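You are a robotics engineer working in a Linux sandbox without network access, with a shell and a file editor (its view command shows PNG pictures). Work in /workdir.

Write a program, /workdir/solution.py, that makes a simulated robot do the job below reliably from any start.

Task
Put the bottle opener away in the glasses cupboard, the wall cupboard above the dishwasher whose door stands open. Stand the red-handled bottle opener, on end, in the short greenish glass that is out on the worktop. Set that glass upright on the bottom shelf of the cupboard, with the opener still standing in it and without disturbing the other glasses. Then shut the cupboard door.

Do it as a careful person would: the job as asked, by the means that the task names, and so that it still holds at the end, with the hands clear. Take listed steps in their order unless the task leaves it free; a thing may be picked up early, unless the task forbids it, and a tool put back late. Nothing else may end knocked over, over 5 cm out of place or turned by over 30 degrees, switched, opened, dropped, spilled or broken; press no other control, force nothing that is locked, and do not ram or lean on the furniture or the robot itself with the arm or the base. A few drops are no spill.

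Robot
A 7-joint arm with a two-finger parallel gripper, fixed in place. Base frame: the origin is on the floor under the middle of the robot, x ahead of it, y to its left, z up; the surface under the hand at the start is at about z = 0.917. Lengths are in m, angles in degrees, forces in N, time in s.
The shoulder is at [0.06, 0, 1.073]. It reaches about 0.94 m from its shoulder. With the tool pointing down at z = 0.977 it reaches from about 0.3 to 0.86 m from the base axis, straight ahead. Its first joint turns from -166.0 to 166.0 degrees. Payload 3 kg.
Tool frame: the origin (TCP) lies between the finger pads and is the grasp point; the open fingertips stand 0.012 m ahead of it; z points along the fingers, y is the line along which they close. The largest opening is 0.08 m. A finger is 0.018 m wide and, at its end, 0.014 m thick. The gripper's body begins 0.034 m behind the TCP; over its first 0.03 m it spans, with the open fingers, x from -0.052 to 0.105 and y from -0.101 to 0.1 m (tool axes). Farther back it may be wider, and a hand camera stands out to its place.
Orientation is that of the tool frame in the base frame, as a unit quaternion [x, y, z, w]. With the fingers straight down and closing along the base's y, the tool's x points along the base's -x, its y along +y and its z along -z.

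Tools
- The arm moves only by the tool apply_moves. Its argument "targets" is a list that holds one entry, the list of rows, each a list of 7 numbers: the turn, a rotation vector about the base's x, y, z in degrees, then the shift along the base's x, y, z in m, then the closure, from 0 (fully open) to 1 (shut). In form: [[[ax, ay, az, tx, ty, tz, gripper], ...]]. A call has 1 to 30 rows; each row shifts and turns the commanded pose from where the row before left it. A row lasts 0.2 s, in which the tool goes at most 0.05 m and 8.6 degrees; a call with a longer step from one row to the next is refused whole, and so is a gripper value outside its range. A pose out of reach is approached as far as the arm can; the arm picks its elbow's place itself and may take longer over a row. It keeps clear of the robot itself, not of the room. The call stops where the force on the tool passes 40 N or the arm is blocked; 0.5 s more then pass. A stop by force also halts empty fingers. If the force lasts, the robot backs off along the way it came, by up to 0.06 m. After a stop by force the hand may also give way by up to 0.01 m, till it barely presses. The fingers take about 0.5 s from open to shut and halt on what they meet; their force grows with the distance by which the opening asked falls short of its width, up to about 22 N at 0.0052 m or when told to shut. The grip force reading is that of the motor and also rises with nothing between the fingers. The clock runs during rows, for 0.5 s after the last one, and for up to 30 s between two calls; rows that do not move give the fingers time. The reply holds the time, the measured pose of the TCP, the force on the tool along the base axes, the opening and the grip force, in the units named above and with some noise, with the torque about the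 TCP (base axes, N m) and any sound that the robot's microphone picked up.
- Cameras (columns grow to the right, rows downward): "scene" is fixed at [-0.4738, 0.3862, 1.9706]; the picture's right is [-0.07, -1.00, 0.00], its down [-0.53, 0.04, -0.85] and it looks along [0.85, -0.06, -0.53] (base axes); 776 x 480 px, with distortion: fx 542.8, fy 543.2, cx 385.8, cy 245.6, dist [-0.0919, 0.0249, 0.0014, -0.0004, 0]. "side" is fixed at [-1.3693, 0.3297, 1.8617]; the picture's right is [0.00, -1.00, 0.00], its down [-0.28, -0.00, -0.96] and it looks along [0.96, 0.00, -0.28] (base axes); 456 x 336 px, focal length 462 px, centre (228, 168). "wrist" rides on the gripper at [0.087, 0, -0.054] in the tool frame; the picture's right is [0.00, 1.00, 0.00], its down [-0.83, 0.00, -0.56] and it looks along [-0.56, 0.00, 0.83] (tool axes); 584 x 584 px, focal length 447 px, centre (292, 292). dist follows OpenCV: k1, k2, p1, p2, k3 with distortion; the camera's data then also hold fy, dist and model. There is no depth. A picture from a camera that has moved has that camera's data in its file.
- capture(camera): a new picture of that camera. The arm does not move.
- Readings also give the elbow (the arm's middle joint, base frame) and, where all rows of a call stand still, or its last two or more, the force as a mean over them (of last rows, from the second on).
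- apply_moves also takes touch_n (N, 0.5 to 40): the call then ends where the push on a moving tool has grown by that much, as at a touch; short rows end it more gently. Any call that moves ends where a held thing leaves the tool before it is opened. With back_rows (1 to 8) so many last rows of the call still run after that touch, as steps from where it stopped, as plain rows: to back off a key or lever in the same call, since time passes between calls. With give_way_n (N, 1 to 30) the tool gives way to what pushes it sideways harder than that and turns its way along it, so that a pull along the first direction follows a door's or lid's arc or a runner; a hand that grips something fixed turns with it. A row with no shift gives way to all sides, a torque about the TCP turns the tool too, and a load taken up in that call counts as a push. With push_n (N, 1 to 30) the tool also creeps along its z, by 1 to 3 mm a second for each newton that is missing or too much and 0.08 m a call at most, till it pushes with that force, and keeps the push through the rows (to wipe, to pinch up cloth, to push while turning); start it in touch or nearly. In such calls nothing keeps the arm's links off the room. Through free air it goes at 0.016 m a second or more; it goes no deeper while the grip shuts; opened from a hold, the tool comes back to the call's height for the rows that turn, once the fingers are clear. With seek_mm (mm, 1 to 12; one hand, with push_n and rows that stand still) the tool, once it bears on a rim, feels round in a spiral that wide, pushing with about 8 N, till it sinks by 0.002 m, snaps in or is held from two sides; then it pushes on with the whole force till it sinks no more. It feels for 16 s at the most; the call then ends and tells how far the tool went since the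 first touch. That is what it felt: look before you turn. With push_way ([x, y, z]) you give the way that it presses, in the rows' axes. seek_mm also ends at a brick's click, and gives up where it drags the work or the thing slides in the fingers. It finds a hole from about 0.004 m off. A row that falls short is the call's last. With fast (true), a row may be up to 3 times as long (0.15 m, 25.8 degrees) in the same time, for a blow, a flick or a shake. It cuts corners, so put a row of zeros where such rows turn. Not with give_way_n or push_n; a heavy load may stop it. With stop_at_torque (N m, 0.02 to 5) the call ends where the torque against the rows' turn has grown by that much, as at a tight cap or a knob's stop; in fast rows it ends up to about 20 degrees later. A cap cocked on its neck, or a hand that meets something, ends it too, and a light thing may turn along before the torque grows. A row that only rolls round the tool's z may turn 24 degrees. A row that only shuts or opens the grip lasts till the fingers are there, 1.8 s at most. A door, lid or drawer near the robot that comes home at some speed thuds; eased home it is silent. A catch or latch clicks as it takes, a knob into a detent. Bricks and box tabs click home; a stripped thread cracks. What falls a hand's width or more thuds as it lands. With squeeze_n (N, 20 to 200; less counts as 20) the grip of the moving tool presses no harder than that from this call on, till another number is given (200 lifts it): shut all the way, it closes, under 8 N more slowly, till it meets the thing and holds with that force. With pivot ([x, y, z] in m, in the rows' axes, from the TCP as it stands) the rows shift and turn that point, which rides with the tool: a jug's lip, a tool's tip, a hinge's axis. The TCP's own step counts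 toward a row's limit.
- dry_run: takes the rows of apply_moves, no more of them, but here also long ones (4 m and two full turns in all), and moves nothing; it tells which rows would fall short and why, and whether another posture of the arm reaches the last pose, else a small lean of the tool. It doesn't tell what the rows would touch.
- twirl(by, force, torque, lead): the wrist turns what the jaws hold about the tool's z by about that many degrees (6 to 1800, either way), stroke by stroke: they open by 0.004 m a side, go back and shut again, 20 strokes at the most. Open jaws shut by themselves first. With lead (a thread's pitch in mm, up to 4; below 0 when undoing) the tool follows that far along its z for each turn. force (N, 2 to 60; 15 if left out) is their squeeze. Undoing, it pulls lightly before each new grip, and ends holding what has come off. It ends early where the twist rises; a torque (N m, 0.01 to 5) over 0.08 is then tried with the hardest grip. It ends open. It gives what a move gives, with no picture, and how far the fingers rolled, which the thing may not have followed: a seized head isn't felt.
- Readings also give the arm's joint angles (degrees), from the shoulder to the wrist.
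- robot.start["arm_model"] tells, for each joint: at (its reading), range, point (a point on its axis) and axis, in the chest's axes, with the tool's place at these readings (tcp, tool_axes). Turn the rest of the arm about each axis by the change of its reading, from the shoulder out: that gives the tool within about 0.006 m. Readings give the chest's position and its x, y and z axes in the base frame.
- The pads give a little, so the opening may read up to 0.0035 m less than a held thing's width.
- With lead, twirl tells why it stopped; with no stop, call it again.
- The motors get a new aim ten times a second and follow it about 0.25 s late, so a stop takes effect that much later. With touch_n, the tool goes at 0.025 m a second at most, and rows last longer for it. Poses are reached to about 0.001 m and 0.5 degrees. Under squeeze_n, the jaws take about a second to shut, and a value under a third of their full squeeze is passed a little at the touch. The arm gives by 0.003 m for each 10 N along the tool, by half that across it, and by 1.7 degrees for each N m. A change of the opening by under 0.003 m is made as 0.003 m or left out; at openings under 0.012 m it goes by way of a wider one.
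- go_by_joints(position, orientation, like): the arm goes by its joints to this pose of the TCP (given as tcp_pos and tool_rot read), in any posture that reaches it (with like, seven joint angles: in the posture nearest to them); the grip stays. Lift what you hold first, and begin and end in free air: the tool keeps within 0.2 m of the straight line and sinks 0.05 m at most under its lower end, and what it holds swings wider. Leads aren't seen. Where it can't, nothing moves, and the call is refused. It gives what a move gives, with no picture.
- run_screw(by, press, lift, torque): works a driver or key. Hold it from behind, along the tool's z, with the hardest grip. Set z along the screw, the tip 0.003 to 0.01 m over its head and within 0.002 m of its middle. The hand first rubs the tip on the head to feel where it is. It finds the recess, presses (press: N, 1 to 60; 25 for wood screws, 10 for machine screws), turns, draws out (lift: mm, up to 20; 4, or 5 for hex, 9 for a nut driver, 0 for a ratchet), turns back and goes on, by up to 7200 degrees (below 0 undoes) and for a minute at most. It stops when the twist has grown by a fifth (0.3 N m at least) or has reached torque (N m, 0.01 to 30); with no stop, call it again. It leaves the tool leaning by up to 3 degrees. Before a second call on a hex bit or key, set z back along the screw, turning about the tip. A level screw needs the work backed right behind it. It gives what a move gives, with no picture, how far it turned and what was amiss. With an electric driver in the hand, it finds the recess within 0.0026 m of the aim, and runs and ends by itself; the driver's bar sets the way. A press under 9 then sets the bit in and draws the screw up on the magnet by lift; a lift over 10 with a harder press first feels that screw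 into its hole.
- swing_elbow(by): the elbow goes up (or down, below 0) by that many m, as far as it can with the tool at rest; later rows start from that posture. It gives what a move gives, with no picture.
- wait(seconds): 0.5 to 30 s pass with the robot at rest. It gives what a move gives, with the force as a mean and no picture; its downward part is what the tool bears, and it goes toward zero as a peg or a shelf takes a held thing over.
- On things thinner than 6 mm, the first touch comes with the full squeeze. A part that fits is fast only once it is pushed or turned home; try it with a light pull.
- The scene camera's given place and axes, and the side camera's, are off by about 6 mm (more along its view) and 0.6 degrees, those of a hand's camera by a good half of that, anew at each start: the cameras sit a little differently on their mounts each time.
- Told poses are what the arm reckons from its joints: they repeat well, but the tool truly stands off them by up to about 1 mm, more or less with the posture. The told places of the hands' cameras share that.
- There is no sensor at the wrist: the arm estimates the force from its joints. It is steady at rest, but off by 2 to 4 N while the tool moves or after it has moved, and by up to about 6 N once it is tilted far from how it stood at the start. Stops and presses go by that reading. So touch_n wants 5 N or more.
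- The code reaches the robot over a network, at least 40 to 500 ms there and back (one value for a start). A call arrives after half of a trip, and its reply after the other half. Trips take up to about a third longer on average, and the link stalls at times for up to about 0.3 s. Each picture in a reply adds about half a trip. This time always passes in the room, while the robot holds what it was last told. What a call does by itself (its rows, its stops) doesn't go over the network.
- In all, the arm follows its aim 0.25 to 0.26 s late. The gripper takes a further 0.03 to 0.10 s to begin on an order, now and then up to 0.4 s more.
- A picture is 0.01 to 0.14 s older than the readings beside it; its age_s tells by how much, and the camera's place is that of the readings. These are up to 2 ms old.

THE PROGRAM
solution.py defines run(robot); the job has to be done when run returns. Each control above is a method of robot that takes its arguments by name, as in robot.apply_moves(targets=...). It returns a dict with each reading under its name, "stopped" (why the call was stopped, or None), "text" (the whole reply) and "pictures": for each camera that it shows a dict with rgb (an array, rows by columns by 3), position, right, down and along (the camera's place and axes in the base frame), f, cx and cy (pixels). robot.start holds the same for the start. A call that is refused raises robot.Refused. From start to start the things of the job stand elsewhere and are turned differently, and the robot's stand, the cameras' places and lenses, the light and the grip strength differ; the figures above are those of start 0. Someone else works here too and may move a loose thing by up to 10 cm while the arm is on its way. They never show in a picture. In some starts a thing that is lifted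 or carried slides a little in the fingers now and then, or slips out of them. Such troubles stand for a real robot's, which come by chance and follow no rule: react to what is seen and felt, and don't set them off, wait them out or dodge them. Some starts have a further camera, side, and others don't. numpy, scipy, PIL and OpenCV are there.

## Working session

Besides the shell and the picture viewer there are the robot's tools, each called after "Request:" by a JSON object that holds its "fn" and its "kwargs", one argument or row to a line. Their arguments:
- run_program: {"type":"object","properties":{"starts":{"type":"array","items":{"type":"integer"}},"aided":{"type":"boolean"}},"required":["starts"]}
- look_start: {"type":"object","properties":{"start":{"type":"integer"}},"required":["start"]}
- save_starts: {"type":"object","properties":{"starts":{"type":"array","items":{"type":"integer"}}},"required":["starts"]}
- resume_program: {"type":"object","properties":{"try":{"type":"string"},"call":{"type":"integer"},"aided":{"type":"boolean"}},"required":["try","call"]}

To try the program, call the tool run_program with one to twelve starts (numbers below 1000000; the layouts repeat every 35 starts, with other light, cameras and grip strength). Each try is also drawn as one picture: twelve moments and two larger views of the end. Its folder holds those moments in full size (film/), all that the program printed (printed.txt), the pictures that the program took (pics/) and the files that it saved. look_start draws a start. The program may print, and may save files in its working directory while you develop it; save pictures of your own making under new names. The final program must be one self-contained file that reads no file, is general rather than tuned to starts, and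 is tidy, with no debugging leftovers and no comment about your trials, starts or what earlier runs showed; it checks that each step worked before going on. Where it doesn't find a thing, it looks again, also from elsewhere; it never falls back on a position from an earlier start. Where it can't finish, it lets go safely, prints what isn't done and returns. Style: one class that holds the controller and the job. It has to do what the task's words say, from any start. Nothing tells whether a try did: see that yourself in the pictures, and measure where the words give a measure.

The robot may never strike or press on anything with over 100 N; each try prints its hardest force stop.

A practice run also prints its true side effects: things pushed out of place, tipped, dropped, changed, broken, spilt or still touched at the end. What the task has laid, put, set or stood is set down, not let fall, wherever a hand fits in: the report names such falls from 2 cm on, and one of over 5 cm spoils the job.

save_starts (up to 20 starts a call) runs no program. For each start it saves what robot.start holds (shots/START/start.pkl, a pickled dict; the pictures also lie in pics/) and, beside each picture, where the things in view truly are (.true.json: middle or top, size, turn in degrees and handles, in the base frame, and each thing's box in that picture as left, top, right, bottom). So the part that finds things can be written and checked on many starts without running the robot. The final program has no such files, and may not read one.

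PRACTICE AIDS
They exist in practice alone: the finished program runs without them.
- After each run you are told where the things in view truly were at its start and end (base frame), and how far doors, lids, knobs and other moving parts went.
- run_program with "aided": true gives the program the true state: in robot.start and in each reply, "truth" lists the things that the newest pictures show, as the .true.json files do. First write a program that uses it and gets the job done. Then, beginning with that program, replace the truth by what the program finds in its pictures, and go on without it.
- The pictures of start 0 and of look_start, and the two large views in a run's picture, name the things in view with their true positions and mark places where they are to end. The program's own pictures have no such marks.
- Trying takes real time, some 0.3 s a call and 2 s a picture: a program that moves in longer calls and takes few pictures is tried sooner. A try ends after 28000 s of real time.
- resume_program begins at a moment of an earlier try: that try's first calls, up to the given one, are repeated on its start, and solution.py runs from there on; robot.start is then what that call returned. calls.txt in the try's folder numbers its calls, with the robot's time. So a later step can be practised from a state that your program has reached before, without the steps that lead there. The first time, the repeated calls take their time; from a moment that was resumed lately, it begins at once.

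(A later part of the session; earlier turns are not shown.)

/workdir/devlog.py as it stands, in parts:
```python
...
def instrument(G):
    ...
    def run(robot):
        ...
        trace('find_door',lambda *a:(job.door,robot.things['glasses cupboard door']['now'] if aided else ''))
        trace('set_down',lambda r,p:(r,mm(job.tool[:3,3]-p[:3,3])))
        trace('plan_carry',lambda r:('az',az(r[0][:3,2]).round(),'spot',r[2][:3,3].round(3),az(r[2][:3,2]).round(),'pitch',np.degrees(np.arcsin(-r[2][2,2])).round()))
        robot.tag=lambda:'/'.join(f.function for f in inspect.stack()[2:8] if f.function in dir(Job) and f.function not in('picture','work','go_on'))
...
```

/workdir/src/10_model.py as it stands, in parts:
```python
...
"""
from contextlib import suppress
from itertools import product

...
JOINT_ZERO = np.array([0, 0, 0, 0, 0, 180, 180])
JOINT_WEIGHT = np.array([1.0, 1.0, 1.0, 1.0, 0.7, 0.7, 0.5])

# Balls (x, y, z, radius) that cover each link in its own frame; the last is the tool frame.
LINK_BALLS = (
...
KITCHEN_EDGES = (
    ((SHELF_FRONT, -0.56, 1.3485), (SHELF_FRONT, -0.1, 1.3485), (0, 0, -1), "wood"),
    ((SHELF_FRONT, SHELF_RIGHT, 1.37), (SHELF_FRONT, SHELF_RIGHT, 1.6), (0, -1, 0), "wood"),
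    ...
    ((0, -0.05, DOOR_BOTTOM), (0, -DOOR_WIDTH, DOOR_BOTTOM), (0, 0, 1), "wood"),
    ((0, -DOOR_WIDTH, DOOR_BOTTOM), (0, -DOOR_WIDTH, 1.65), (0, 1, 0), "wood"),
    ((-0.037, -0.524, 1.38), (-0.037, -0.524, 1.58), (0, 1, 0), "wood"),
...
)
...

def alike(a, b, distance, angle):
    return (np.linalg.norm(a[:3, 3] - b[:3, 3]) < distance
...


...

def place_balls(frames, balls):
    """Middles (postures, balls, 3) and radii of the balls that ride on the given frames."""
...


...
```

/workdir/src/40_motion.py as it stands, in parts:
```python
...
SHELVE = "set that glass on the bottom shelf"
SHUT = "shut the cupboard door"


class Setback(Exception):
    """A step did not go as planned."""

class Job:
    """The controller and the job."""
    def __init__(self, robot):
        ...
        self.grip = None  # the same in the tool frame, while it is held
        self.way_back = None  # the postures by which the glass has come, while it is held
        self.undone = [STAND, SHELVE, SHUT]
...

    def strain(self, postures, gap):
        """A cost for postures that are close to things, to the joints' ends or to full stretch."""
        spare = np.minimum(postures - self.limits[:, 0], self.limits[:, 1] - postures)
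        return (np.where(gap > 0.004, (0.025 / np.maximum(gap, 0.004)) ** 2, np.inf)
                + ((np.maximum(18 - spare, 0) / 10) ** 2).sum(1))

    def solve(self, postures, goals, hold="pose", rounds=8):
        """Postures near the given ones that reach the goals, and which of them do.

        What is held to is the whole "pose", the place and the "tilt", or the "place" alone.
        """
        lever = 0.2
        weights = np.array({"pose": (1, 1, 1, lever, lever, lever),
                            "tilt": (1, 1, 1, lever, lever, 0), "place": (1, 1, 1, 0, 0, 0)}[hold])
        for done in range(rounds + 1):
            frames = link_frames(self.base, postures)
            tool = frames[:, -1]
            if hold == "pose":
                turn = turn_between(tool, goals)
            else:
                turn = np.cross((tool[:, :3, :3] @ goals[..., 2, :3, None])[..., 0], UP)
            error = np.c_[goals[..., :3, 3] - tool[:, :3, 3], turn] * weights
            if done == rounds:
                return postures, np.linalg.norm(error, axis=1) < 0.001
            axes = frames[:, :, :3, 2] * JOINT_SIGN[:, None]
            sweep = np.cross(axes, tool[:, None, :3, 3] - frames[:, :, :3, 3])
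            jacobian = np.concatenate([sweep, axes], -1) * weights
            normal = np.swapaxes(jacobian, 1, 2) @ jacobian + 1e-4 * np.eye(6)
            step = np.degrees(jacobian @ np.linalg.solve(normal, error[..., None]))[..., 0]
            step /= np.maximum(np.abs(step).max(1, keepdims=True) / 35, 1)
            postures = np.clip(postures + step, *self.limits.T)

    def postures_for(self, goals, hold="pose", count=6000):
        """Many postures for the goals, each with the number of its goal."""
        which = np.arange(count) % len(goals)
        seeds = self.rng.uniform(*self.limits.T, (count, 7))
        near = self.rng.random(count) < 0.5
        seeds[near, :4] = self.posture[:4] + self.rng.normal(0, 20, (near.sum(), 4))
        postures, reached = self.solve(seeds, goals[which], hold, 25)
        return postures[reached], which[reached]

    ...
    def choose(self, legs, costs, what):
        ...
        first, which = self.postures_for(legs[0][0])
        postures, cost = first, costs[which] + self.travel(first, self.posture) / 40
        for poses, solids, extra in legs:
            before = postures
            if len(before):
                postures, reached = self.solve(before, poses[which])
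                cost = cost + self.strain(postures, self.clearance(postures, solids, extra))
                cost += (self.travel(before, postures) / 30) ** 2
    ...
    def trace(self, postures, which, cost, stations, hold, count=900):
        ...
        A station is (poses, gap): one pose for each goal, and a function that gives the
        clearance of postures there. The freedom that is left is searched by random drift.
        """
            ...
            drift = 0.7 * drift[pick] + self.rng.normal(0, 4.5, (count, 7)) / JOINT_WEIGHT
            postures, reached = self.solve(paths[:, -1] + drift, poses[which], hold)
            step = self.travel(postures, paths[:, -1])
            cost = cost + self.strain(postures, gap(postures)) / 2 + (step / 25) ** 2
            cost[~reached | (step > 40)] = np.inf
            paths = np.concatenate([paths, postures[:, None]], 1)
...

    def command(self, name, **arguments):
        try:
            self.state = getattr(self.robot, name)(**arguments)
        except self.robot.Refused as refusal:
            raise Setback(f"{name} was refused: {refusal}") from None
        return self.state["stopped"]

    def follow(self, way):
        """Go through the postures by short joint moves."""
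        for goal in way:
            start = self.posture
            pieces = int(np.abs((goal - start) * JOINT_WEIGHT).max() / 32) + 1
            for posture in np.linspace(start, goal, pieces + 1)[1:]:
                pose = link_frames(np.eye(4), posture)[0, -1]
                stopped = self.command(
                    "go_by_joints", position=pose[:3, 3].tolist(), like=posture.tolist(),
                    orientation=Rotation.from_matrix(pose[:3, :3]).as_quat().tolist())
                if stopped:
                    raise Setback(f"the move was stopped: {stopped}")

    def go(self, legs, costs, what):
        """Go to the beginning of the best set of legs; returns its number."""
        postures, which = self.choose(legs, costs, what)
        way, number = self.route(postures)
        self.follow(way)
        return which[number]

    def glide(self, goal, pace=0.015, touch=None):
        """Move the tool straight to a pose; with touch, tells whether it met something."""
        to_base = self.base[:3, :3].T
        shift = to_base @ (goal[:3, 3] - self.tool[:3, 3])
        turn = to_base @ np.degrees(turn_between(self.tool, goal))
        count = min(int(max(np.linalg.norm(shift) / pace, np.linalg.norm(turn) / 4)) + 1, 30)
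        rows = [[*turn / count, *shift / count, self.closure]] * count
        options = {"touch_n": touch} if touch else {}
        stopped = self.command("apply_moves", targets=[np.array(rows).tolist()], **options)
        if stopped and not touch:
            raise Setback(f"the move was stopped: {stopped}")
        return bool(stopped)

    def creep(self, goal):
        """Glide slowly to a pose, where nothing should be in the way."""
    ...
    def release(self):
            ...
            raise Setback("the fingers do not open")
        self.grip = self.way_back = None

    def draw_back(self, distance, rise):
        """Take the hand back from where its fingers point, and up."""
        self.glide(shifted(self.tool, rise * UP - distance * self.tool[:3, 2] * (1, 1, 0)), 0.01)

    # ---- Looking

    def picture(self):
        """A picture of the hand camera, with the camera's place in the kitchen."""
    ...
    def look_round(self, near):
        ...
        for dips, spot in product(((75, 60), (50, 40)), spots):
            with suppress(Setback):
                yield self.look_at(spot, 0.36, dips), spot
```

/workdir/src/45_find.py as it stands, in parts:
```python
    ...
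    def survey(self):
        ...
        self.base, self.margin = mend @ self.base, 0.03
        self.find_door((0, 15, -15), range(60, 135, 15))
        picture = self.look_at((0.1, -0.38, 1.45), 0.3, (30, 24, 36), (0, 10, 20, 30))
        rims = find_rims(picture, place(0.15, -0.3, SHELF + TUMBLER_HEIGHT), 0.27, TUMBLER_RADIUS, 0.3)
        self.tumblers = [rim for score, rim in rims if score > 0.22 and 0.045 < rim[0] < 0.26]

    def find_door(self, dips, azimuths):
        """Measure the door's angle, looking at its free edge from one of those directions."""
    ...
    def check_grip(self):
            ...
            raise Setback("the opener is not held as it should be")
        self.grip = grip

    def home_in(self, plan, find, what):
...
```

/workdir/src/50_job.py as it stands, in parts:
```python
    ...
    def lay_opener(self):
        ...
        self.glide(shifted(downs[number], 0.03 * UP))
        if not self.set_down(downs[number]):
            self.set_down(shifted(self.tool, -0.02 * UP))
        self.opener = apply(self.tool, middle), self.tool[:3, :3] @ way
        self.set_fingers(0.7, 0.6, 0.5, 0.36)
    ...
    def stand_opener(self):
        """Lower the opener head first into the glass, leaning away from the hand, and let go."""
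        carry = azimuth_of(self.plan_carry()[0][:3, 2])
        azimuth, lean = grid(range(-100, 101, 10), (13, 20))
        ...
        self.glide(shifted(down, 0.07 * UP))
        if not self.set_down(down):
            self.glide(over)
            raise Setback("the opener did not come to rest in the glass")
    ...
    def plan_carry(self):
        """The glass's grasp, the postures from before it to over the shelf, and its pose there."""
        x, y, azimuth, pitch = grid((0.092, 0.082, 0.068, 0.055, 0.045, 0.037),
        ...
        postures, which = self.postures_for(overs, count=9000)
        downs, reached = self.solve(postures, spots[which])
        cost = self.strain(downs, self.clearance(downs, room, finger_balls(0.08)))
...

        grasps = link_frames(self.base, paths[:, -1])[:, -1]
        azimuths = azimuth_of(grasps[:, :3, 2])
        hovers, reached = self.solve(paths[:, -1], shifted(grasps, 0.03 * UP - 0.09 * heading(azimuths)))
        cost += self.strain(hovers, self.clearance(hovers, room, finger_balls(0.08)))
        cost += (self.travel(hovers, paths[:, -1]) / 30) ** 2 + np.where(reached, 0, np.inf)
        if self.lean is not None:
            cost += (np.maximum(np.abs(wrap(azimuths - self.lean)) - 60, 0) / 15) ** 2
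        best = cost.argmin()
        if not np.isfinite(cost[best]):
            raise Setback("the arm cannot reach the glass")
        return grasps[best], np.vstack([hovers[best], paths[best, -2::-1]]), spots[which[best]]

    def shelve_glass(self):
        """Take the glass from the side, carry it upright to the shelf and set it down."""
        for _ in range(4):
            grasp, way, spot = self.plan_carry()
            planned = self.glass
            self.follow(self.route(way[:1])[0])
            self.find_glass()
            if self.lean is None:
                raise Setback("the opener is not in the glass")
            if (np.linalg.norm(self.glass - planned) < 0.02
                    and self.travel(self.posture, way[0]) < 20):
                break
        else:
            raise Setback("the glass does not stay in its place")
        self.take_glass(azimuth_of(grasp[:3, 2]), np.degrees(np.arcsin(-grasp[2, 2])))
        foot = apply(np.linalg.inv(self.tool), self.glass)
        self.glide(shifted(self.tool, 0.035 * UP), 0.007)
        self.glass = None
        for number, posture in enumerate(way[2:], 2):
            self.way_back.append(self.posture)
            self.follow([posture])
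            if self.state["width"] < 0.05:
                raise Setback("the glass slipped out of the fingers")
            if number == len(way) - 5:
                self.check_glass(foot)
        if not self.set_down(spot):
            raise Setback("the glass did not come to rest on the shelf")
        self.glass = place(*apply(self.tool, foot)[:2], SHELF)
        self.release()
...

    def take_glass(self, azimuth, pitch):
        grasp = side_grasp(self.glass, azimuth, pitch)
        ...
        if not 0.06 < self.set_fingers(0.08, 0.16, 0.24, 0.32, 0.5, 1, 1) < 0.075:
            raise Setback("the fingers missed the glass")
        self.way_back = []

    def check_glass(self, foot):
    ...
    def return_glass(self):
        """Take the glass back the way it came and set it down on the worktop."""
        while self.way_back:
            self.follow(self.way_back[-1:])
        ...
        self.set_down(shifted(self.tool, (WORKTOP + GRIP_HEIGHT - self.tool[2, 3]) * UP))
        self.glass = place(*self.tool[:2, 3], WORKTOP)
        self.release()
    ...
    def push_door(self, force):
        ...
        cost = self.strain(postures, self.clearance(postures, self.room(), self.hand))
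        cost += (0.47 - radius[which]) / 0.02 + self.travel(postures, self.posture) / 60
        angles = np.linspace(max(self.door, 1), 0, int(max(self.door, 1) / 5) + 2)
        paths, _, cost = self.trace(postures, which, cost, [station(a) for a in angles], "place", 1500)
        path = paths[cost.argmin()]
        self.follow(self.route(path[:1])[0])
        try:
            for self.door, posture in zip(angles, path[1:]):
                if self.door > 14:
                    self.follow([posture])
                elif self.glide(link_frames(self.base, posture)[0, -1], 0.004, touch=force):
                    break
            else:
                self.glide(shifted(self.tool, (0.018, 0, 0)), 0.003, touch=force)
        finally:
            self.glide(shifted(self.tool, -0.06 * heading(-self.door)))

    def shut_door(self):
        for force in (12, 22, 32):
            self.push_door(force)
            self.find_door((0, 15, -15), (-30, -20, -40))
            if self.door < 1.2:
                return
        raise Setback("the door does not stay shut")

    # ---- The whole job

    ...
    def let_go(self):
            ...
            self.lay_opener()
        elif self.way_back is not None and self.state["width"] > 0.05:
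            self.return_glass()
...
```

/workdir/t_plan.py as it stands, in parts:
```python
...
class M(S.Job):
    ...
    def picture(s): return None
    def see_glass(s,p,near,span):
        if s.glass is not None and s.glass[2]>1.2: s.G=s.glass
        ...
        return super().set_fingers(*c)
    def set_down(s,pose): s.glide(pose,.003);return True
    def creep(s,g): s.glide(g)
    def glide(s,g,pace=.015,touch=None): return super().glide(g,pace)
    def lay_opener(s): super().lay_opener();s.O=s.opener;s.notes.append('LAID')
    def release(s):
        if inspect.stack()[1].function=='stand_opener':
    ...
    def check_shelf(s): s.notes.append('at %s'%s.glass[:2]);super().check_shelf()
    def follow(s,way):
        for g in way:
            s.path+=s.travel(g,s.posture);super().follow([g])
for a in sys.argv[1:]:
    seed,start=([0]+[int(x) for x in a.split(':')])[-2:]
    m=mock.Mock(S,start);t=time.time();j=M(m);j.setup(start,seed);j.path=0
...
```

View /workdir/v/a.png

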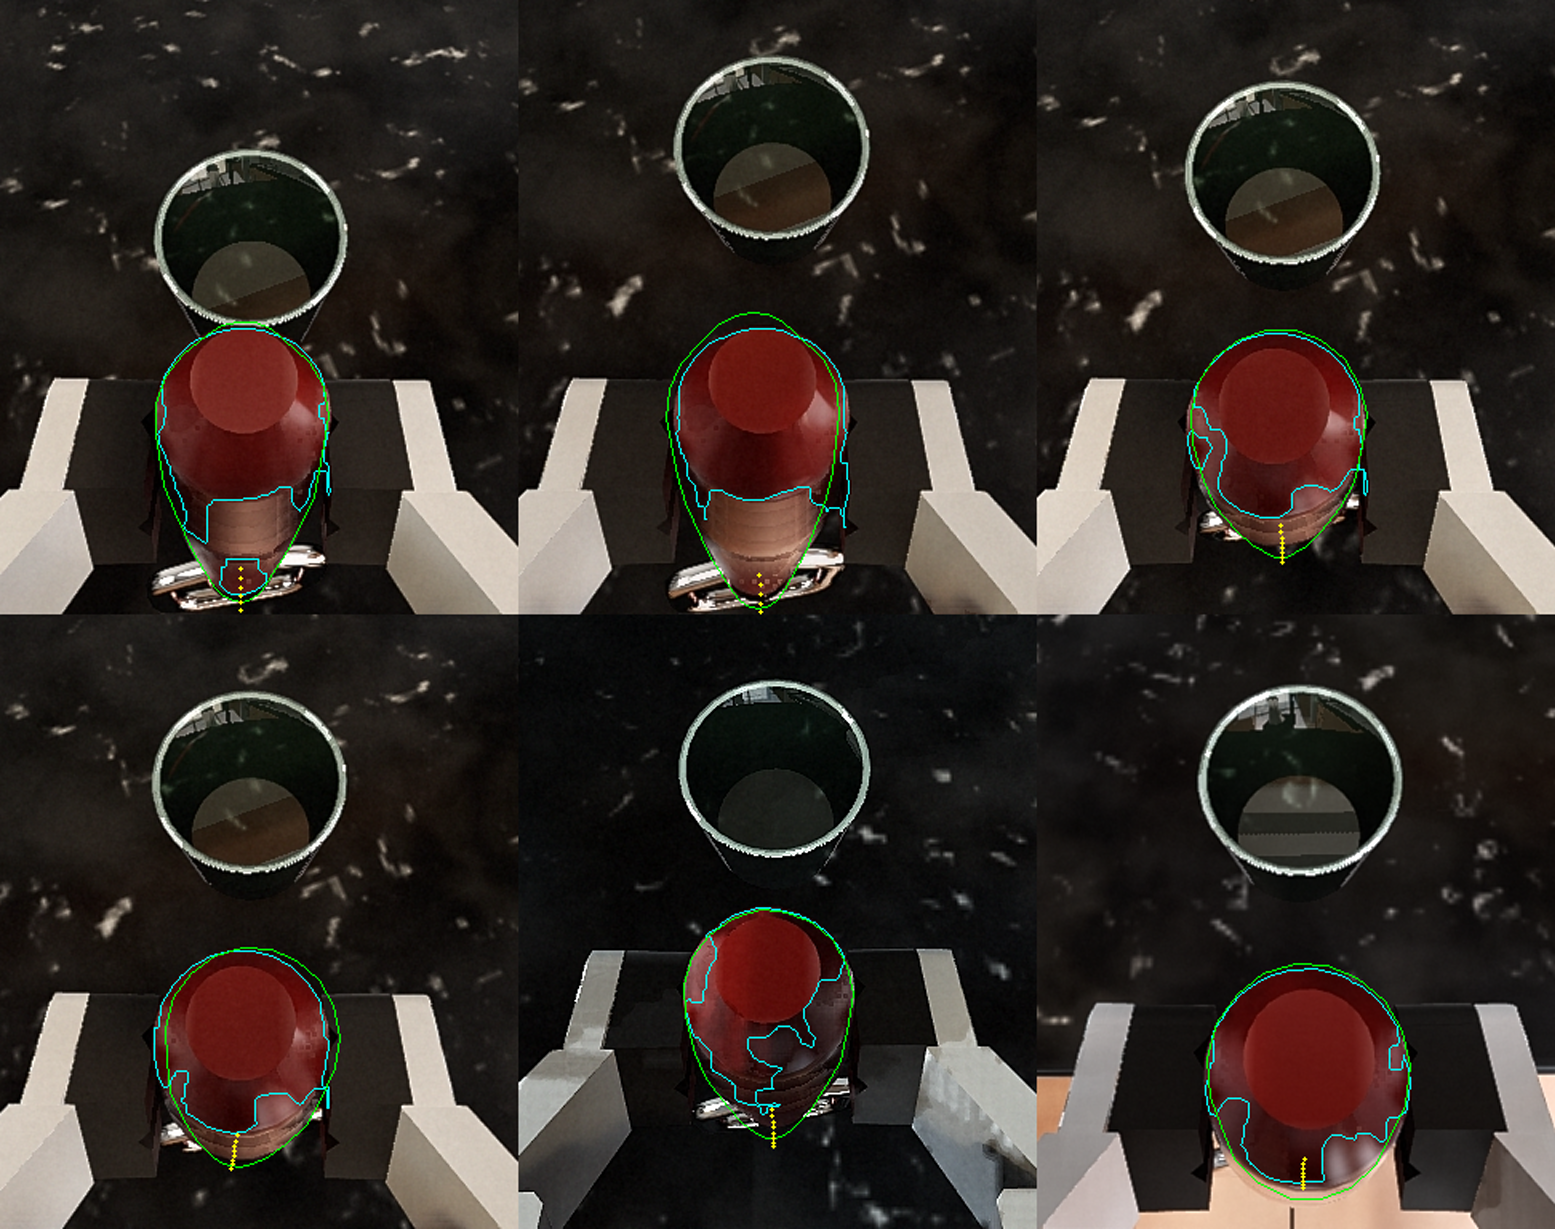

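```bash
cd /workdir && cp -r src src_v1 && python3 - <<'E'
import re
def sub(f,a,b,n=1):
    s=open(f).read();assert s.count(a)>=1,(f,a);assert n==0 or s.count(a)==n,(f,a,s.count(a));open(f,'w').write(s.replace(a,b))
def between(f,a,b,new):
    s=open(f).read();i=s.index(a);j=s.index(b,i);open(f,'w').write(s[:i]+new+s[j:])
m='src/10_model.py'
sub(m,'''JOINT_WEIGHT = np.array([1.0, 1.0, 1.0, 1.0, 0.7, 0.7, 0.5])
''','''JOINT_WEIGHT = np.array([1.0, 1.0, 1.0, 1.0, 0.7, 0.7, 0.5])
LEVER = 0.2  # the shift that counts as much as a turn of one radian
''')
sub(m,'''    ((SHELF_FRONT, -0.56, 1.3485), (SHELF_FRONT, -0.1, 1.3485), (0, 0, -1), "wood"),''','''    ((SHELF_FRONT, -0.56, 1.347), (SHELF_FRONT, -0.1, 1.347), (0, 0, -1), "wood"),''')
sub(m,'''    ((0, -DOOR_WIDTH, DOOR_BOTTOM), (0, -DOOR_WIDTH, 1.65), (0, 1, 0), "wood"),''','''    ((DOOR_FACE, -DOOR_WIDTH, DOOR_BOTTOM), (DOOR_FACE, -DOOR_WIDTH, 1.65), (0, 1, 0), "wood"),''')
sub(m,'''def alike(a, b, distance, angle):''','''def between(a, b, shares):
    """The poses at those shares of the straight way from a to b."""
    shares = np.reshape(shares, (-1, 1))
    poses = shifted(a, (b - a)[..., :3, 3] * shares)
    poses[:, :3, :3] = Rotation.from_rotvec(turn_between(a, b) * shares).as_matrix() @ a[..., :3, :3]
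    return poses


def alike(a, b, distance, angle):''')
sub(m,'''def place_balls(frames, balls):''','''def jacobian(frames):
    """How the tool shifts and turns with each joint, shaped (postures, joints, 6)."""
    axes = frames[:, :, :3, 2] * JOINT_SIGN[:, None]
    return np.concatenate([np.cross(axes, frames[:, -1:, :3, 3] - frames[:, :, :3, 3]), axes * LEVER], -1)


def plain(postures):
    """Which postures are ordinary enough for go_by_joints to find them again."""
    frames = link_frames(np.eye(4), postures)
    elbow, tool = frames[:, 3], frames[:, -1]
    upright = (np.abs(elbow[:, 2, 2]) < 0.4) & (np.atleast_2d(postures)[:, 5] > 45)
    return upright | (elbow[:, 2, 3] > tool[:, 2, 3] + 0.1) & (tool[:, 2, 2] < 0)


def place_balls(frames, balls):''')
f='src/40_motion.py'
between(f,'class Setback','class Job','''Setback = RuntimeError  # a step did not go as planned


''')
sub(f,'''SHUT = "shut the cupboard door"


Setback''','''SHUT = "shut the cupboard door"

Setback''')
between(f,'    def strain(','    def postures_for(','''    def strain(self, postures, gap):
        """A cost for postures that are close to things, to the joints' ends or to a singularity."""
        spare = np.minimum(postures - self.limits[:, 0], self.limits[:, 1] - postures)
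        weakest = np.linalg.svd(jacobian(link_frames(self.base, postures)), compute_uv=False)[:, -1]
        return (np.where(gap > 0.004, (0.025 / np.maximum(gap, 0.004)) ** 2, np.inf)
                + ((np.maximum(18 - spare, 0) / 10) ** 2).sum(1) + (0.025 / weakest) ** 2)

    def solve(self, postures, goals, hold="pose", rounds=8):
        """Postures near the given ones that reach the goals, and which of them do.

        What is held to is the whole "pose", the place and the "tilt", or the "place" alone.
        """
        held = np.arange(6) < {"pose": 6, "tilt": 5, "place": 3}[hold]
        for done in range(rounds + 1):
            frames = link_frames(self.base, postures)
            tool = frames[:, -1]
            if hold == "pose":
                turn = turn_between(tool, goals)
            else:
                turn = np.cross((tool[:, :3, :3] @ goals[..., 2, :3, None])[..., 0], UP)
            error = np.c_[goals[..., :3, 3] - tool[:, :3, 3], turn * LEVER] * held
            if done == rounds:
                return postures, np.linalg.norm(error, axis=1) < 0.001
            rates = jacobian(frames) * held
            normal = np.swapaxes(rates, 1, 2) @ rates + 1e-4 * np.eye(6)
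            step = np.degrees(rates @ np.linalg.solve(normal, error[..., None]))[..., 0]
            step /= np.maximum(np.abs(step).max(1, keepdims=True) / 35, 1)
            postures = np.clip(postures + step, *self.limits.T)

    def carry_on(self, postures, goals):
        """The same as solve, by the straight way that the tool takes under apply_moves."""
        starts = link_frames(self.base, postures)[:, -1]
        for share in (0.25, 0.5, 0.75):
            postures = self.solve(postures, between(starts, goals, share), rounds=1)[0]
        return self.solve(postures, goals, rounds=4)

    def track(self, poses):
        """The postures in which the arm would now follow its tool through closely set poses."""
        postures = [self.posture]
        for pose in poses:
            postures.append(self.solve(postures[-1][None], pose, rounds=3)[0][0])
        return np.array(postures)

''')
sub(f,'''        postures, reached = self.solve(seeds, goals[which], hold, 25)
        return postures[reached], which[reached]''','''        postures, reached = self.solve(seeds, goals[which], hold, 25)
        return postures[reached], which[reached]''')
sub(f,'''        postures, cost = first, costs[which] + self.travel(first, self.posture) / 40
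''','''        postures, cost = first, costs[which] + self.travel(first, self.posture) / 40 + 20 * ~plain(first)
''')
sub(f,'''                postures, reached = self.solve(before, poses[which])
''','''                postures, reached = self.carry_on(before, poses[which])
''')
sub(f,'''        clearance of postures there. The freedom that is left is searched by random drift.''','''        clearance of postures there. The turns that are left free are searched by random drift.''')
sub(f,'''            postures, reached = self.solve(paths[:, -1] + drift, poses[which], hold)
            step =''','''            drifted, found = self.solve(paths[:, -1] + drift, poses[which], hold)
            postures, reached = self.carry_on(paths[:, -1], link_frames(self.base, drifted)[:, -1])
            step =''')
sub(f,'''            cost[~reached | (step > 40)] = np.inf''','''            cost[~found | ~reached | (step > 40)] = np.inf''')
between(f,'    def command(','    def creep(','''    def command(self, name, **arguments):
        try:
            self.state = getattr(self.robot, name)(**arguments)
        except self.robot.Refused as refusal:
            raise Setback(f"{name} was refused: {refusal}") from None
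        return self.state["stopped"]

    def steps_through(self, poses, pace):
        """The tool's pose before and after each row that takes it through the poses."""
        steps = [self.tool]
        for pose in poses:
            shift = np.linalg.norm(pose[:3, 3] - steps[-1][:3, 3])
            turn = np.degrees(np.linalg.norm(turn_between(steps[-1], pose)))
            count = int(max(shift / pace, turn / min(pace * 400, 6))) + 1
            steps.extend(between(steps[-1], pose, np.arange(1, count + 1) / count))
        return np.array(steps)

    def has_room(self, steps, gap=0.0, *left_out):
        """Up to which of the steps the arm keeps a gap to the room, or the one that it has now."""
        gaps = self.clearance(self.track(steps[1:]), self.room("inside", "glass", "opener", *left_out), [])
        return np.cumprod(gaps > min(gap, gaps[0] - 0.002)) > 0

    def sweep(self, poses, pace, touch=None, left_out=()):
        """Take the tool through the poses; with touch, tells whether it met something."""
        steps = self.steps_through(poses, pace)
        if not self.has_room(steps, 0.0, *left_out).all():
            raise Setback("there is no room for the arm")
        steps = np.linalg.inv(self.base) @ steps
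        rows = np.c_[np.degrees(turn_between(steps[:-1], steps[1:])), np.diff(steps[:, :3, 3], axis=0),
                     np.full(len(steps) - 1, self.closure)]
        options = {"touch_n": touch} if touch else {}
        for part in np.array_split(rows, (len(rows) + 29) // 30):
            stopped = self.command("apply_moves", targets=[part.tolist()], **options)
            if stopped and not touch:
                raise Setback(f"the move was stopped: {stopped}")
            if stopped:
                return True
        return False

    def glide(self, goal, pace=0.015, touch=None):
        return self.sweep([goal], pace, touch)

    def jump(self, posture):
        """Go to a posture by the joints; tells whether the robot took the order."""
        pose = link_frames(np.eye(4), posture)[0, -1]
        try:
            stopped = self.command(
                "go_by_joints", position=pose[:3, 3].tolist(), like=posture.tolist(),
                orientation=Rotation.from_matrix(pose[:3, :3]).as_quat().tolist())
        except Setback:
            return False
        if stopped:
            raise Setback(f"the move was stopped: {stopped}")
        return True

    def follow(self, way):
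        """Go through the postures in short moves: by rows, or by the joints where rows stray."""
        for goal in way:
            start = self.posture
            pieces = int(np.abs((goal - start) * JOINT_WEIGHT).max() / 30) + 1
            for posture in np.linspace(start, goal, pieces + 1)[1:]:
                poses = link_frames(self.base, np.linspace(self.posture, posture, 7)[1:])[:, -1]
                strays = self.travel(self.track(poses)[-1], posture) > 3
                if not (strays and plain(posture)[0] and self.jump(posture)):
                    self.sweep(poses, 0.04)
                if self.travel(self.posture, posture) > 25:
                    return

    def reach(self, postures):
        """Go by a clear way to one of the postures, or as near as the arm will; returns its number."""
        for _ in range(3):
            way, number = self.route(postures)
            self.follow(way)
            if alike(self.tool, link_frames(self.base, postures[number])[0, -1], 0.015, 4):
                return number
        raise Setback("the arm does not get to where it should")

    def go(self, legs, costs, what):
        """Go to the beginning of the best set of legs; returns its number."""
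        postures, which = self.choose(legs, costs, what)
        return which[self.reach(postures)]

''')
between(f,'    def draw_back(','    # ---- Looking','''    def draw_back(self, distance, rise):
        """Take the hand back from where its fingers point, and up, as far as there is room."""
        goal = shifted(self.tool, rise * UP - distance * self.tool[:3, 2] * (1, 1, 0))
        steps = self.steps_through([goal], 0.01)
        self.glide(steps[self.has_room(steps, 0.012)][-1], 0.01)

''')
E
sed -n 225,330p src/40_motion.py
```

```text
        return None

    def shorten(self, way, clear):
        for _ in range(40):
            if len(way) < 3:
                break
            i, j = sorted(self.rng.choice(len(way) - 1, 2, replace=False))
            a, b = (way[k] + (way[k + 1] - way[k]) * self.rng.random() for k in (i, j))
            if clear(a, b):
                way = way[:i + 1] + [a, b] + way[j + 1:]
        kept, i = way[:1], 0
        while i < len(way) - 1:
            i = next(j for j in range(len(way) - 1, i, -1) if j == i + 1 or clear(way[i], way[j]))
            kept.append(way[i])
        return kept

    # ---- Moving

    def command(self, name, **arguments):
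        try:
            self.state = getattr(self.robot, name)(**arguments)
        except self.robot.Refused as refusal:
            raise Setback(f"{name} was refused: {refusal}") from None
        return self.state["stopped"]

    def steps_through(self, poses, pace):
        """The tool's pose before and after each row that takes it through the poses."""
        steps = [self.tool]
        for pose in poses:
            shift = np.linalg.norm(pose[:3, 3] - steps[-1][:3, 3])
            turn = np.degrees(np.linalg.norm(turn_between(steps[-1], pose)))
            count = int(max(shift / pace, turn / min(pace * 400, 6))) + 1
            steps.extend(between(steps[-1], pose, np.arange(1, count + 1) / count))
        return np.array(steps)

    def has_room(self, steps, gap=0.0, *left_out):
        """Up to which of the steps the arm keeps a gap to the room, or the one that it has now."""
        gaps = self.clearance(self.track(steps[1:]), self.room("inside", "glass", "opener", *left_out), [])
        return np.cumprod(gaps > min(gap, gaps[0] - 0.002)) > 0

    def sweep(self, poses, pace, touch=None, left_out=()):
        """Take the tool through the poses; with touch, tells whether it met something."""
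        steps = self.steps_through(poses, pace)
        if not self.has_room(steps, 0.0, *left_out).all():
            raise Setback("there is no room for the arm")
        steps = np.linalg.inv(self.base) @ steps
        rows = np.c_[np.degrees(turn_between(steps[:-1], steps[1:])), np.diff(steps[:, :3, 3], axis=0),
                     np.full(len(steps) - 1, self.closure)]
        options = {"touch_n": touch} if touch else {}
        for part in np.array_split(rows, (len(rows) + 29) // 30):
            stopped = self.command("apply_moves", targets=[part.tolist()], **options)
            if stopped and not touch:
                raise Setback(f"the move was stopped: {stopped}")
            if stopped:
                return True
        return False

    def glide(self, goal, pace=0.015, touch=None):
        return self.sweep([goal], pace, touch)

    def jump(self, posture):
        """Go to a posture by the joints; tells whether the robot took the order."""
        pose = link_frames(np.eye(4), posture)[0, -1]
        try:
            stopped = self.command(
                "go_by_joints", position=pose[:3, 3].tolist(), like=posture.tolist(),
                orientation=Rotation.from_matrix(pose[:3, :3]).as_quat().tolist())
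        except Setback:
            return False
        if stopped:
            raise Setback(f"the move was stopped: {stopped}")
        return True

    def follow(self, way):
        """Go through the postures in short moves: by rows, or by the joints where rows stray."""
        for goal in way:
            start = self.posture
            pieces = int(np.abs((goal - start) * JOINT_WEIGHT).max() / 30) + 1
            for posture in np.linspace(start, goal, pieces + 1)[1:]:
                poses = link_frames(self.base, np.linspace(self.posture, posture, 7)[1:])[:, -1]
                strays = self.travel(self.track(poses)[-1], posture) > 3
                if not (strays and plain(posture)[0] and self.jump(posture)):
                    self.sweep(poses, 0.04)
                if self.travel(self.posture, posture) > 25:
                    return

    def reach(self, postures):
        """Go by a clear way to one of the postures, or as near as the arm will; returns its number."""
        for _ in range(3):
            way, number = self.route(postures)
            self.follow(way)
            if alike(self.tool, link_frames(self.base, postures[number])[0, -1], 0.015, 4):
                return number
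        raise Setback("the arm does not get to where it should")

    def go(self, legs, costs, what):
        """Go to the beginning of the best set of legs; returns its number."""
        postures, which = self.choose(legs, costs, what)
        return which[self.reach(postures)]

    def creep(self, goal):
        """Glide slowly to a pose, where nothing should be in the way."""
        for _ in range(3):
            if not self.glide(goal, 0.004, touch=7):
                return
        raise Setback("something is in the hand's way")
```

```bash
cd /workdir && cat sub.py; cat > ed.py <<'E'
def sub(f,a,b,n=1):
    s=open(f).read();assert s.count(a)>=1,(f,a);assert n==0 or s.count(a)==n,(f,a,s.count(a));open(f,'w').write(s.replace(a,b))
def between(f,a,b,new):
    s=open(f).read();i=s.index(a);j=s.index(b,i+1) if b else len(s);open(f,'w').write(s[:i]+new+s[j:])
E
python3 - <<'E'
from ed import *
f='src/40_motion.py'
sub(f,'''    def has_room(self, steps, gap=0.0, *left_out):''','''    def has_room(self, steps, gap=0.0):''')
sub(f,'''self.room("inside", "glass", "opener", *left_out), [])''','''self.room("inside", "glass", "opener"), [])''')
sub(f,'''touch=None, left_out=()):''','''touch=None):''')
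sub(f,'''self.has_room(steps, 0.0, *left_out)''','''self.has_room(steps)''')
between(f,'    def set_down(','    def release(','''    def set_down(self, pose, beyond):
        """Lower what is held till it rests; tells whether it does so at about that pose."""
        height = np.inf
        while self.glide(shifted(pose, -beyond * UP), 0.003, touch=6):
            before, height = height, self.tool[2, 3] - pose[2, 3]
            if height < 0.004 or before - height < 0.003:
                return height < 0.018
        return False

''')
sub(f,'''        self.way_back = None  # the postures by which the glass has come, while it is held''','''        self.carry = None  # the tool's poses from the worktop to the shelf, while the glass is held''')
sub(f,'self.grip = self.way_back = None','self.grip = self.carry = None')
sub(f,'''            with suppress(Setback):
                yield self.look_at(spot, 0.36, dips), spot''','''            try:
                picture = self.look_at(spot, 0.36, dips)
            except Setback:
                continue
            yield picture, spot''')
sub('src/10_model.py','from contextlib import suppress\n','')
f='src/45_find.py'
sub(f,'self.find_door((0, 15, -15), range(60, 135, 15))','self.find_door()')
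sub(f,'score > 0.22 and 0.045','score > 0.27 and 0.045')
between(f,'    def find_door(','    def see_glass(','''    def find_door(self):
        """Measure the door's angle by a slanting look at its free edge."""
        angles = np.arange(-3, 108, 0.25)
        azimuths = np.array((120, 135, 150) if self.door > 40 else (-40, -30, -20)) - self.door
        for distance in (0.33, 0.42, 0.26):
            corner = apply(door_pose(self.door), (0, -0.5, 1.42))
            picture = self.look_at(corner, distance, (0, 15, -15), azimuths)
            scores = edge_score(picture, DOOR_EDGES, door_pose(angles))
            if scores.max() > 0.55:
                self.door = angles[scores.argmax()]
                return
        raise Setback("the cupboard door is not to be seen")

''')
sub(f,'''        self.grip = grip
''','')
f='src/50_job.py'
sub(f,'''        if not self.set_down(downs[number]):
            self.set_down(shifted(self.tool, -0.02 * UP))
''','''        self.set_down(downs[number], 0.02)
''')
sub(f,'''        if not self.set_down(down):
''','''        rests = self.set_down(down, 0.012)
        find_rims(self.picture(), self.glass + GLASS_HEIGHT * UP, 0.02, GLASS_RADIUS - 0.001, 0.6)
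        if not rests:
''')
sub(f,'''        """The glass's grasp, the postures from before it to over the shelf, and its pose there."""''','''        """The posture before the glass, and the tool's poses from its grasp to its rest on the shelf."""''')
sub(f,'''        downs, reached = self.solve(postures, spots[which])''','''        downs, reached = self.solve(postures, spots[which])''')
between(f,'        grasps = link_frames(self.base, paths[:, -1])','    def take_glass(','''        grasps = link_frames(self.base, paths[:, -1])[:, -1]
        azimuths = azimuth_of(grasps[:, :3, 2])
        hovers, reached = self.carry_on(paths[:, -1], shifted(grasps, 0.03 * UP - 0.09 * heading(azimuths)))
        cost += self.strain(hovers, self.clearance(hovers, room, finger_balls(0.08))) + 20 * ~plain(hovers)
        cost += (self.travel(hovers, paths[:, -1]) / 30) ** 2 + np.where(reached, 0, np.inf)
        if self.lean is not None:
            cost += (np.maximum(np.abs(wrap(azimuths - self.lean)) - 60, 0) / 15) ** 2
        best = cost.argmin()
        if not np.isfinite(cost[best]):
            raise Setback("the arm cannot reach the glass")
        poses = link_frames(self.base, paths[best, ::-1])[:, -1]
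        return hovers[best], np.array([*poses, spots[which[best]]])

    def shelve_glass(self):
        """Take the glass from the side, carry it upright to the shelf and set it down."""
        for _ in range(4):
            hover, poses = self.plan_carry()
            planned = self.glass
            self.reach(hover[None])
            self.find_glass()
            if self.lean is None:
                raise Setback("the opener is not in the glass")
            if (np.linalg.norm(self.glass - planned) < 0.02 and self.travel(self.posture, hover) < 20
                    and self.has_room(self.steps_through(poses, 0.04)).all()):
                break
        else:
            raise Setback("the glass does not stay in its place")
        self.take_glass(azimuth_of(poses[0, :3, 2]), np.degrees(np.arcsin(-poses[0, 2, 2])))
        foot = apply(np.linalg.inv(self.tool), self.glass)
        self.carry = np.array([self.tool, shifted(self.tool, 0.035 * UP), *poses[2:]])
        self.glass = None
        self.sweep(self.carry[1:2], 0.007)
        self.sweep(self.carry[2:-5], 0.025)
        self.check_glass(foot)
        self.sweep(self.carry[-5:-1], 0.015)
        if not self.set_down(self.carry[-1], 0.008):
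            raise Setback("the glass did not come to rest on the shelf")
        self.glass = place(*apply(self.tool, foot)[:2], SHELF)
        self.release()
        self.draw_back(0.06, 0.004)
        self.draw_back(0.08, 0.02)

''')
sub(f,'''            raise Setback("the fingers missed the glass")
        self.way_back = []
''','''            raise Setback("the fingers missed the glass")
''')
sub(f,'carry = azimuth_of(self.plan_carry()[0][:3, 2])','carry = azimuth_of(self.plan_carry()[1][0, :3, 2])')
between(f,'        while self.way_back:','        self.glass = place(*self.tool','''        nearest = np.linalg.norm((self.carry - self.tool)[:-1, :3, 3], axis=1).argmin()
        self.sweep(self.carry[max(nearest, 1):0:-1], 0.025)
        self.set_down(self.carry[0], 0.008)
''')
between(f,'        path = paths[cost.argmin()]','    # ---- The whole job','''        path = paths[cost.argmin()]
        self.reach(path[:1])
        poses, self.door = link_frames(self.base, path[1:])[:, -1], 0
        try:
            self.sweep(poses[:1 + (angles[1:] > 10).sum()], 0.008)
            self.sweep([*poses[1:][angles[1:] <= 10], shifted(poses[-1], (0.018, 0, 0))], 0.004, force)
        finally:
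            x, y = self.tool[:2, 3]
            self.door = max(np.degrees(np.arctan2(DOOR_FACE - 0.02 - x, -y)), 0)
            self.glide(shifted(self.tool, -0.06 * heading(-self.door)))

    def shut_door(self):
        for force in (12, 22, 32):
            if self.door > 1.2:
                self.push_door(force)
            self.find_door()
            if self.door <= 1.2:
                return
        raise Setback("the door does not stay shut")

''')
sub(f,'''        cost += (0.47 - radius[which]) / 0.02 + self.travel(postures, self.posture) / 60
''','''        cost += (0.47 - radius[which]) / 0.02 + self.travel(postures, self.posture) / 60 + 20 * ~plain(postures)
''')
sub(f,'self.way_back is not None','self.carry is not None')
# dev tools
sub('devlog.py',"""trace('set_down',lambda r,p:""","""trace('set_down',lambda r,p,b:""")
sub('devlog.py',"""('az',az(r[0][:3,2]).round(),'spot',r[2][:3,3].round(3),az(r[2][:3,2]).round(),'pitch',np.degrees(np.arcsin(-r[2][2,2])).round())""","""('az',az(r[1][0,:3,2]).round(),'spot',r[1][-1,:3,3].round(3),az(r[1][-1,:3,2]).round(),'pitch',np.degrees(np.arcsin(-r[1][-1,2,2])).round())""")
t='t_plan.py'
sub(t,'def set_down(s,pose):','def set_down(s,pose,b):')
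sub(t,"    def glide(s,g,pace=.015,touch=None): return super().glide(g,pace)\n","""    def sweep(s,p,pace,touch=None):
        who=[f.function for f in inspect.stack()[1:4]]
        try: return super().sweep(p,pace)
        except RuntimeError: s.notes.append('!'+'/'.join(who));raise
    def jump(s,q): s.jumps+=1;return super().jump(q)
    def reach(s,P):
        n=super().reach(P);d=s.travel(s.posture,P[n])
        if d>4: s.notes.append('off %.0f in %s'%(d,'/'.join(f.function for f in inspect.stack()[1:4])))
        if not S.plain(P[n])[0]: s.notes.append('odd in %s'%'/'.join(f.function for f in inspect.stack()[1:4]))
        return n
""")
between(t,"    def follow(s,way):","for a in sys.argv","")
sub(t,"j.path=0","j.jumps=0")
sub(t,"'path %.0f'%j.path","'jumps',j.jumps,'path %.0f'%j.travel(np.diff(m.hist,axis=0),0).sum()")
E
./build.sh && export OMP_NUM_THREADS=1 OPENBLAS_NUM_THREADS=1 && (timeout 560 python3 t_plan.py $(seq 0 2 34) > v/p0.txt 2>&1 & timeout 560 python3 t_plan.py $(seq 1 2 34) > v/p1.txt 2>&1; wait; cat v/p0.txt v/p1.txt | cut -c1-400)
```

```text
def sub(f,a,b):
    s=open(f).read(); assert a in s,(f,a); open(f,'w').write(s.replace(a,b))
0 calls 62 jumps 14 path 1094 t 16 lean -20 pitch 33 | grasp -16 14 | at [ 0.092 -0.45 ] | !push_door/push_door/shut_door | Setback: there is no room for the arm. | !push_door/push_door/shut_door | Setback: there is no room for the arm. | ok
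2 calls 84 jumps 24 path 1484 t 18 Setback: the arm cannot reach the glass. | LAID | lean -10 pitch 25 | grasp -11 14 | at [ 0.092 -0.45 ] | !push_door/push_door/shut_door | Setback: there is no room for the arm. | !push_door/push_door/shut_door | Setback: there is no room for the arm. | ok
4 calls 61 jumps 19 path 1139 t 16 lean -30 pitch 17 | grasp -21 14 | at [ 0.082 -0.45 ] | !push_door/push_door/shut_door | Setback: there is no room for the arm. | !push_door/push_door/shut_door | Setback: there is no room for the arm. | ok
6 calls 54 jumps 21 path 1207 t 12 lean -10 pitch 33 | grasp -34 14 | at [ 0.092 -0.45 ] | ok
8 calls 63 jumps 26 path 1342 t 18 lean -30 pitch 33 | grasp -26 14 | at [ 0.092 -0.45 ] | !push_door/push_door/shut_door | Setback: there is no room for the arm. | ok
10 calls 64 jumps 25 path 1229 t 16 lean -30 pitch 17 | grasp -27 14 | at [ 0.092 -0.45 ] | !push_door/push_door/shut_door | Setback: there is no room for the arm. | ok
12 calls 77 jumps 31 path 1725 t 25 lean -40 pitch 17 | Setback: the arm does not get to where it should. | grasp -42 14 | at [ 0.092 -0.45 ] | !push_door/push_door/shut_door | Setback: there is no room for the arm. | ok
14 calls 55 jumps 24 path 1201 t 17 lean -20 pitch 25 | grasp -22 14 | at [ 0.092 -0.45 ] | ok
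16 calls 63 jumps 22 path 1345 t 16 lean 10 pitch 33 | grasp 3 14 | at [ 0.092 -0.45 ] | !push_door/push_door/shut_door | Setback: there is no room for the arm. | ok
18 calls 58 jumps 20 path 1066 t 14 lean -30 pitch 33 | grasp -34 14 | at [ 0.092 -0.45 ] | !push_door/push_door/shut_door | Setback: there is no room for the arm. | ok
20 calls 59 jumps 20 path 1185 t 15 lean -30 pitch 17 | grasp -26 14 | at [ 0.092 -0.45 ] | !push_door/push_door/shut_door | Setback: there is no room for the arm. | ok
22 calls 60 jumps 19 path 1265 t 17 lean 20 pitch 33 | grasp 2 14 | at [ 0.092 -0.45 ] | !push_door/push_door/shut_door | Setback: there is no room for the arm. | ok
24 calls 52 jumps 19 path 1390 t 13 lean -20 pitch 25 | grasp -44 14 | at [ 0.092 -0.45 ] | ok
26 calls 83 jumps 25 path 1581 t 24 Setback: the arm cannot reach the glass. | LAID | lean -30 pitch 33 | grasp -26 14 | at [ 0.092 -0.45 ] | !push_door/push_door/shut_door | Setback: there is no room for the arm. | ok
28 calls 68 jumps 21 path 1387 t 17 lean 10 pitch 33 | grasp -9 14 | at [ 0.092 -0.45 ] | !push_door/push_door/shut_door | Setback: there is no room for the arm. | !push_door/push_door/shut_door | Setback: there is no room for the arm. | ok
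30 calls 70 jumps 29 path 1477 t 19 lean -20 pitch 33 | grasp -33 14 | at [ 0.092 -0.45 ] | !push_door/push_door/shut_door | Setback: there is no room for the arm. | ok
32 calls 54 jumps 13 path 1150 t 15 lean -10 pitch 25 | grasp -15 14 | at [ 0.092 -0.45 ] | ok
34 calls 52 jumps 15 path 1128 t 14 lean -60 pitch 17 | grasp -58 14 | at [ 0.082 -0.45 ] | !push_door/push_door/shut_door | Setback: there is no room for the arm. | ok
1 calls 56 jumps 22 path 996 t 13 lean -30 pitch 25 | grasp -33 14 | at [ 0.092 -0.45 ] | ok
3 calls 69 jumps 19 path 1426 t 16 Setback: the arm finds no way through. | LAID | lean 10 pitch 33 | grasp -6 14 | at [ 0.092 -0.45 ] | ok
5 calls 58 jumps 19 path 1234 t 13 lean -10 pitch 17 | grasp -14 14 | at [ 0.092 -0.45 ] | !push_door/push_door/shut_door | Setback: there is no room for the arm. | ok
7 calls 75 jumps 15 path 1557 t 14 lean 80 pitch 33 | grasp 5 8 | at [ 0.037 -0.45 ] | odd in go/push_glass_in/push_glass_in | PUSHED to 0.084 | at [ 0.084 -0.45 ] | !push_door/push_door/shut_door | Setback: there is no room for the arm. | !push_door/push_door/shut_door | Setback: there is no room for the arm. | ok
9 calls 71 jumps 20 path 1404 t 18 lean -20 pitch 25 | grasp -22 14 | at [ 0.092 -0.45 ] | !push_door/push_door/shut_door | Setback: there is no room for the arm. | ok
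11 calls 61 jumps 18 path 1272 t 19 lean -40 pitch 25 | grasp -35 14 | at [ 0.092 -0.45 ] | !push_door/push_door/shut_door | Setback: there is no room for the arm. | ok
13 calls 55 jumps 14 path 1035 t 14 lean -10 pitch 33 | grasp -17 14 | at [ 0.092 -0.45 ] | !push_door/push_door/shut_door | Setback: there is no room for the arm. | ok
15 calls 56 jumps 21 path 1206 t 16 lean -0 pitch 25 | grasp 3 14 | at [ 0.092 -0.45 ] | ok
17 calls 66 jumps 28 path 1383 t 16 lean -30 pitch 17 | grasp -28 14 | at [ 0.092 -0.45 ] | !push_door/push_door/shut_door | Setback: there is no room for the arm. | ok
19 calls 59 jumps 22 path 1197 t 15 lean -0 pitch 33 | grasp -4 14 | at [ 0.092 -0.45 ] | ok
21 calls 72 jumps 18 path 1324 t 19 Setback: the arm finds no way through. | LAID | lean -10 pitch 33 | grasp -1 14 | at [ 0.092 -0.45 ] | ok
23 calls 66 jumps 26 path 1333 t 16 lean -10 pitch 33 | grasp -13 14 | at [ 0.092 -0.45 ] | !push_door/push_door/shut_door | Setback: there is no room for the arm. | ok
25 calls 62 jumps 25 path 1436 t 15 lean 10 pitch 25 | grasp -4 14 | at [ 0.092 -0.45 ] | !push_door/push_door/shut_door | Setback: there is no room for the arm. | ok
27 calls 80 jumps 23 path 1472 t 18 Setback: the arm finds no way through. | LAID | lean 80 pitch 33 | grasp 10 14 | at [ 0.092 -0.45 ] | !push_door/push_door/shut_door | Setback: there is no room for the arm. | ok
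29 calls 60 jumps 16 path 1171 t 17 lean -20 pitch 33 | grasp -26 14 | at [ 0.092 -0.45 ] | !push_door/push_door/shut_door | Setback: there is no room for the arm. | ok
31 calls 59 jumps 21 path 1412 t 17 lean -30 pitch 17 | grasp -20 14 | at [ 0.092 -0.45 ] | ok
33 calls 53 jumps 14 path 1141 t 14 lean -0 pitch 33 | grasp -0 14 | at [ 0.092 -0.45 ] | ok
```

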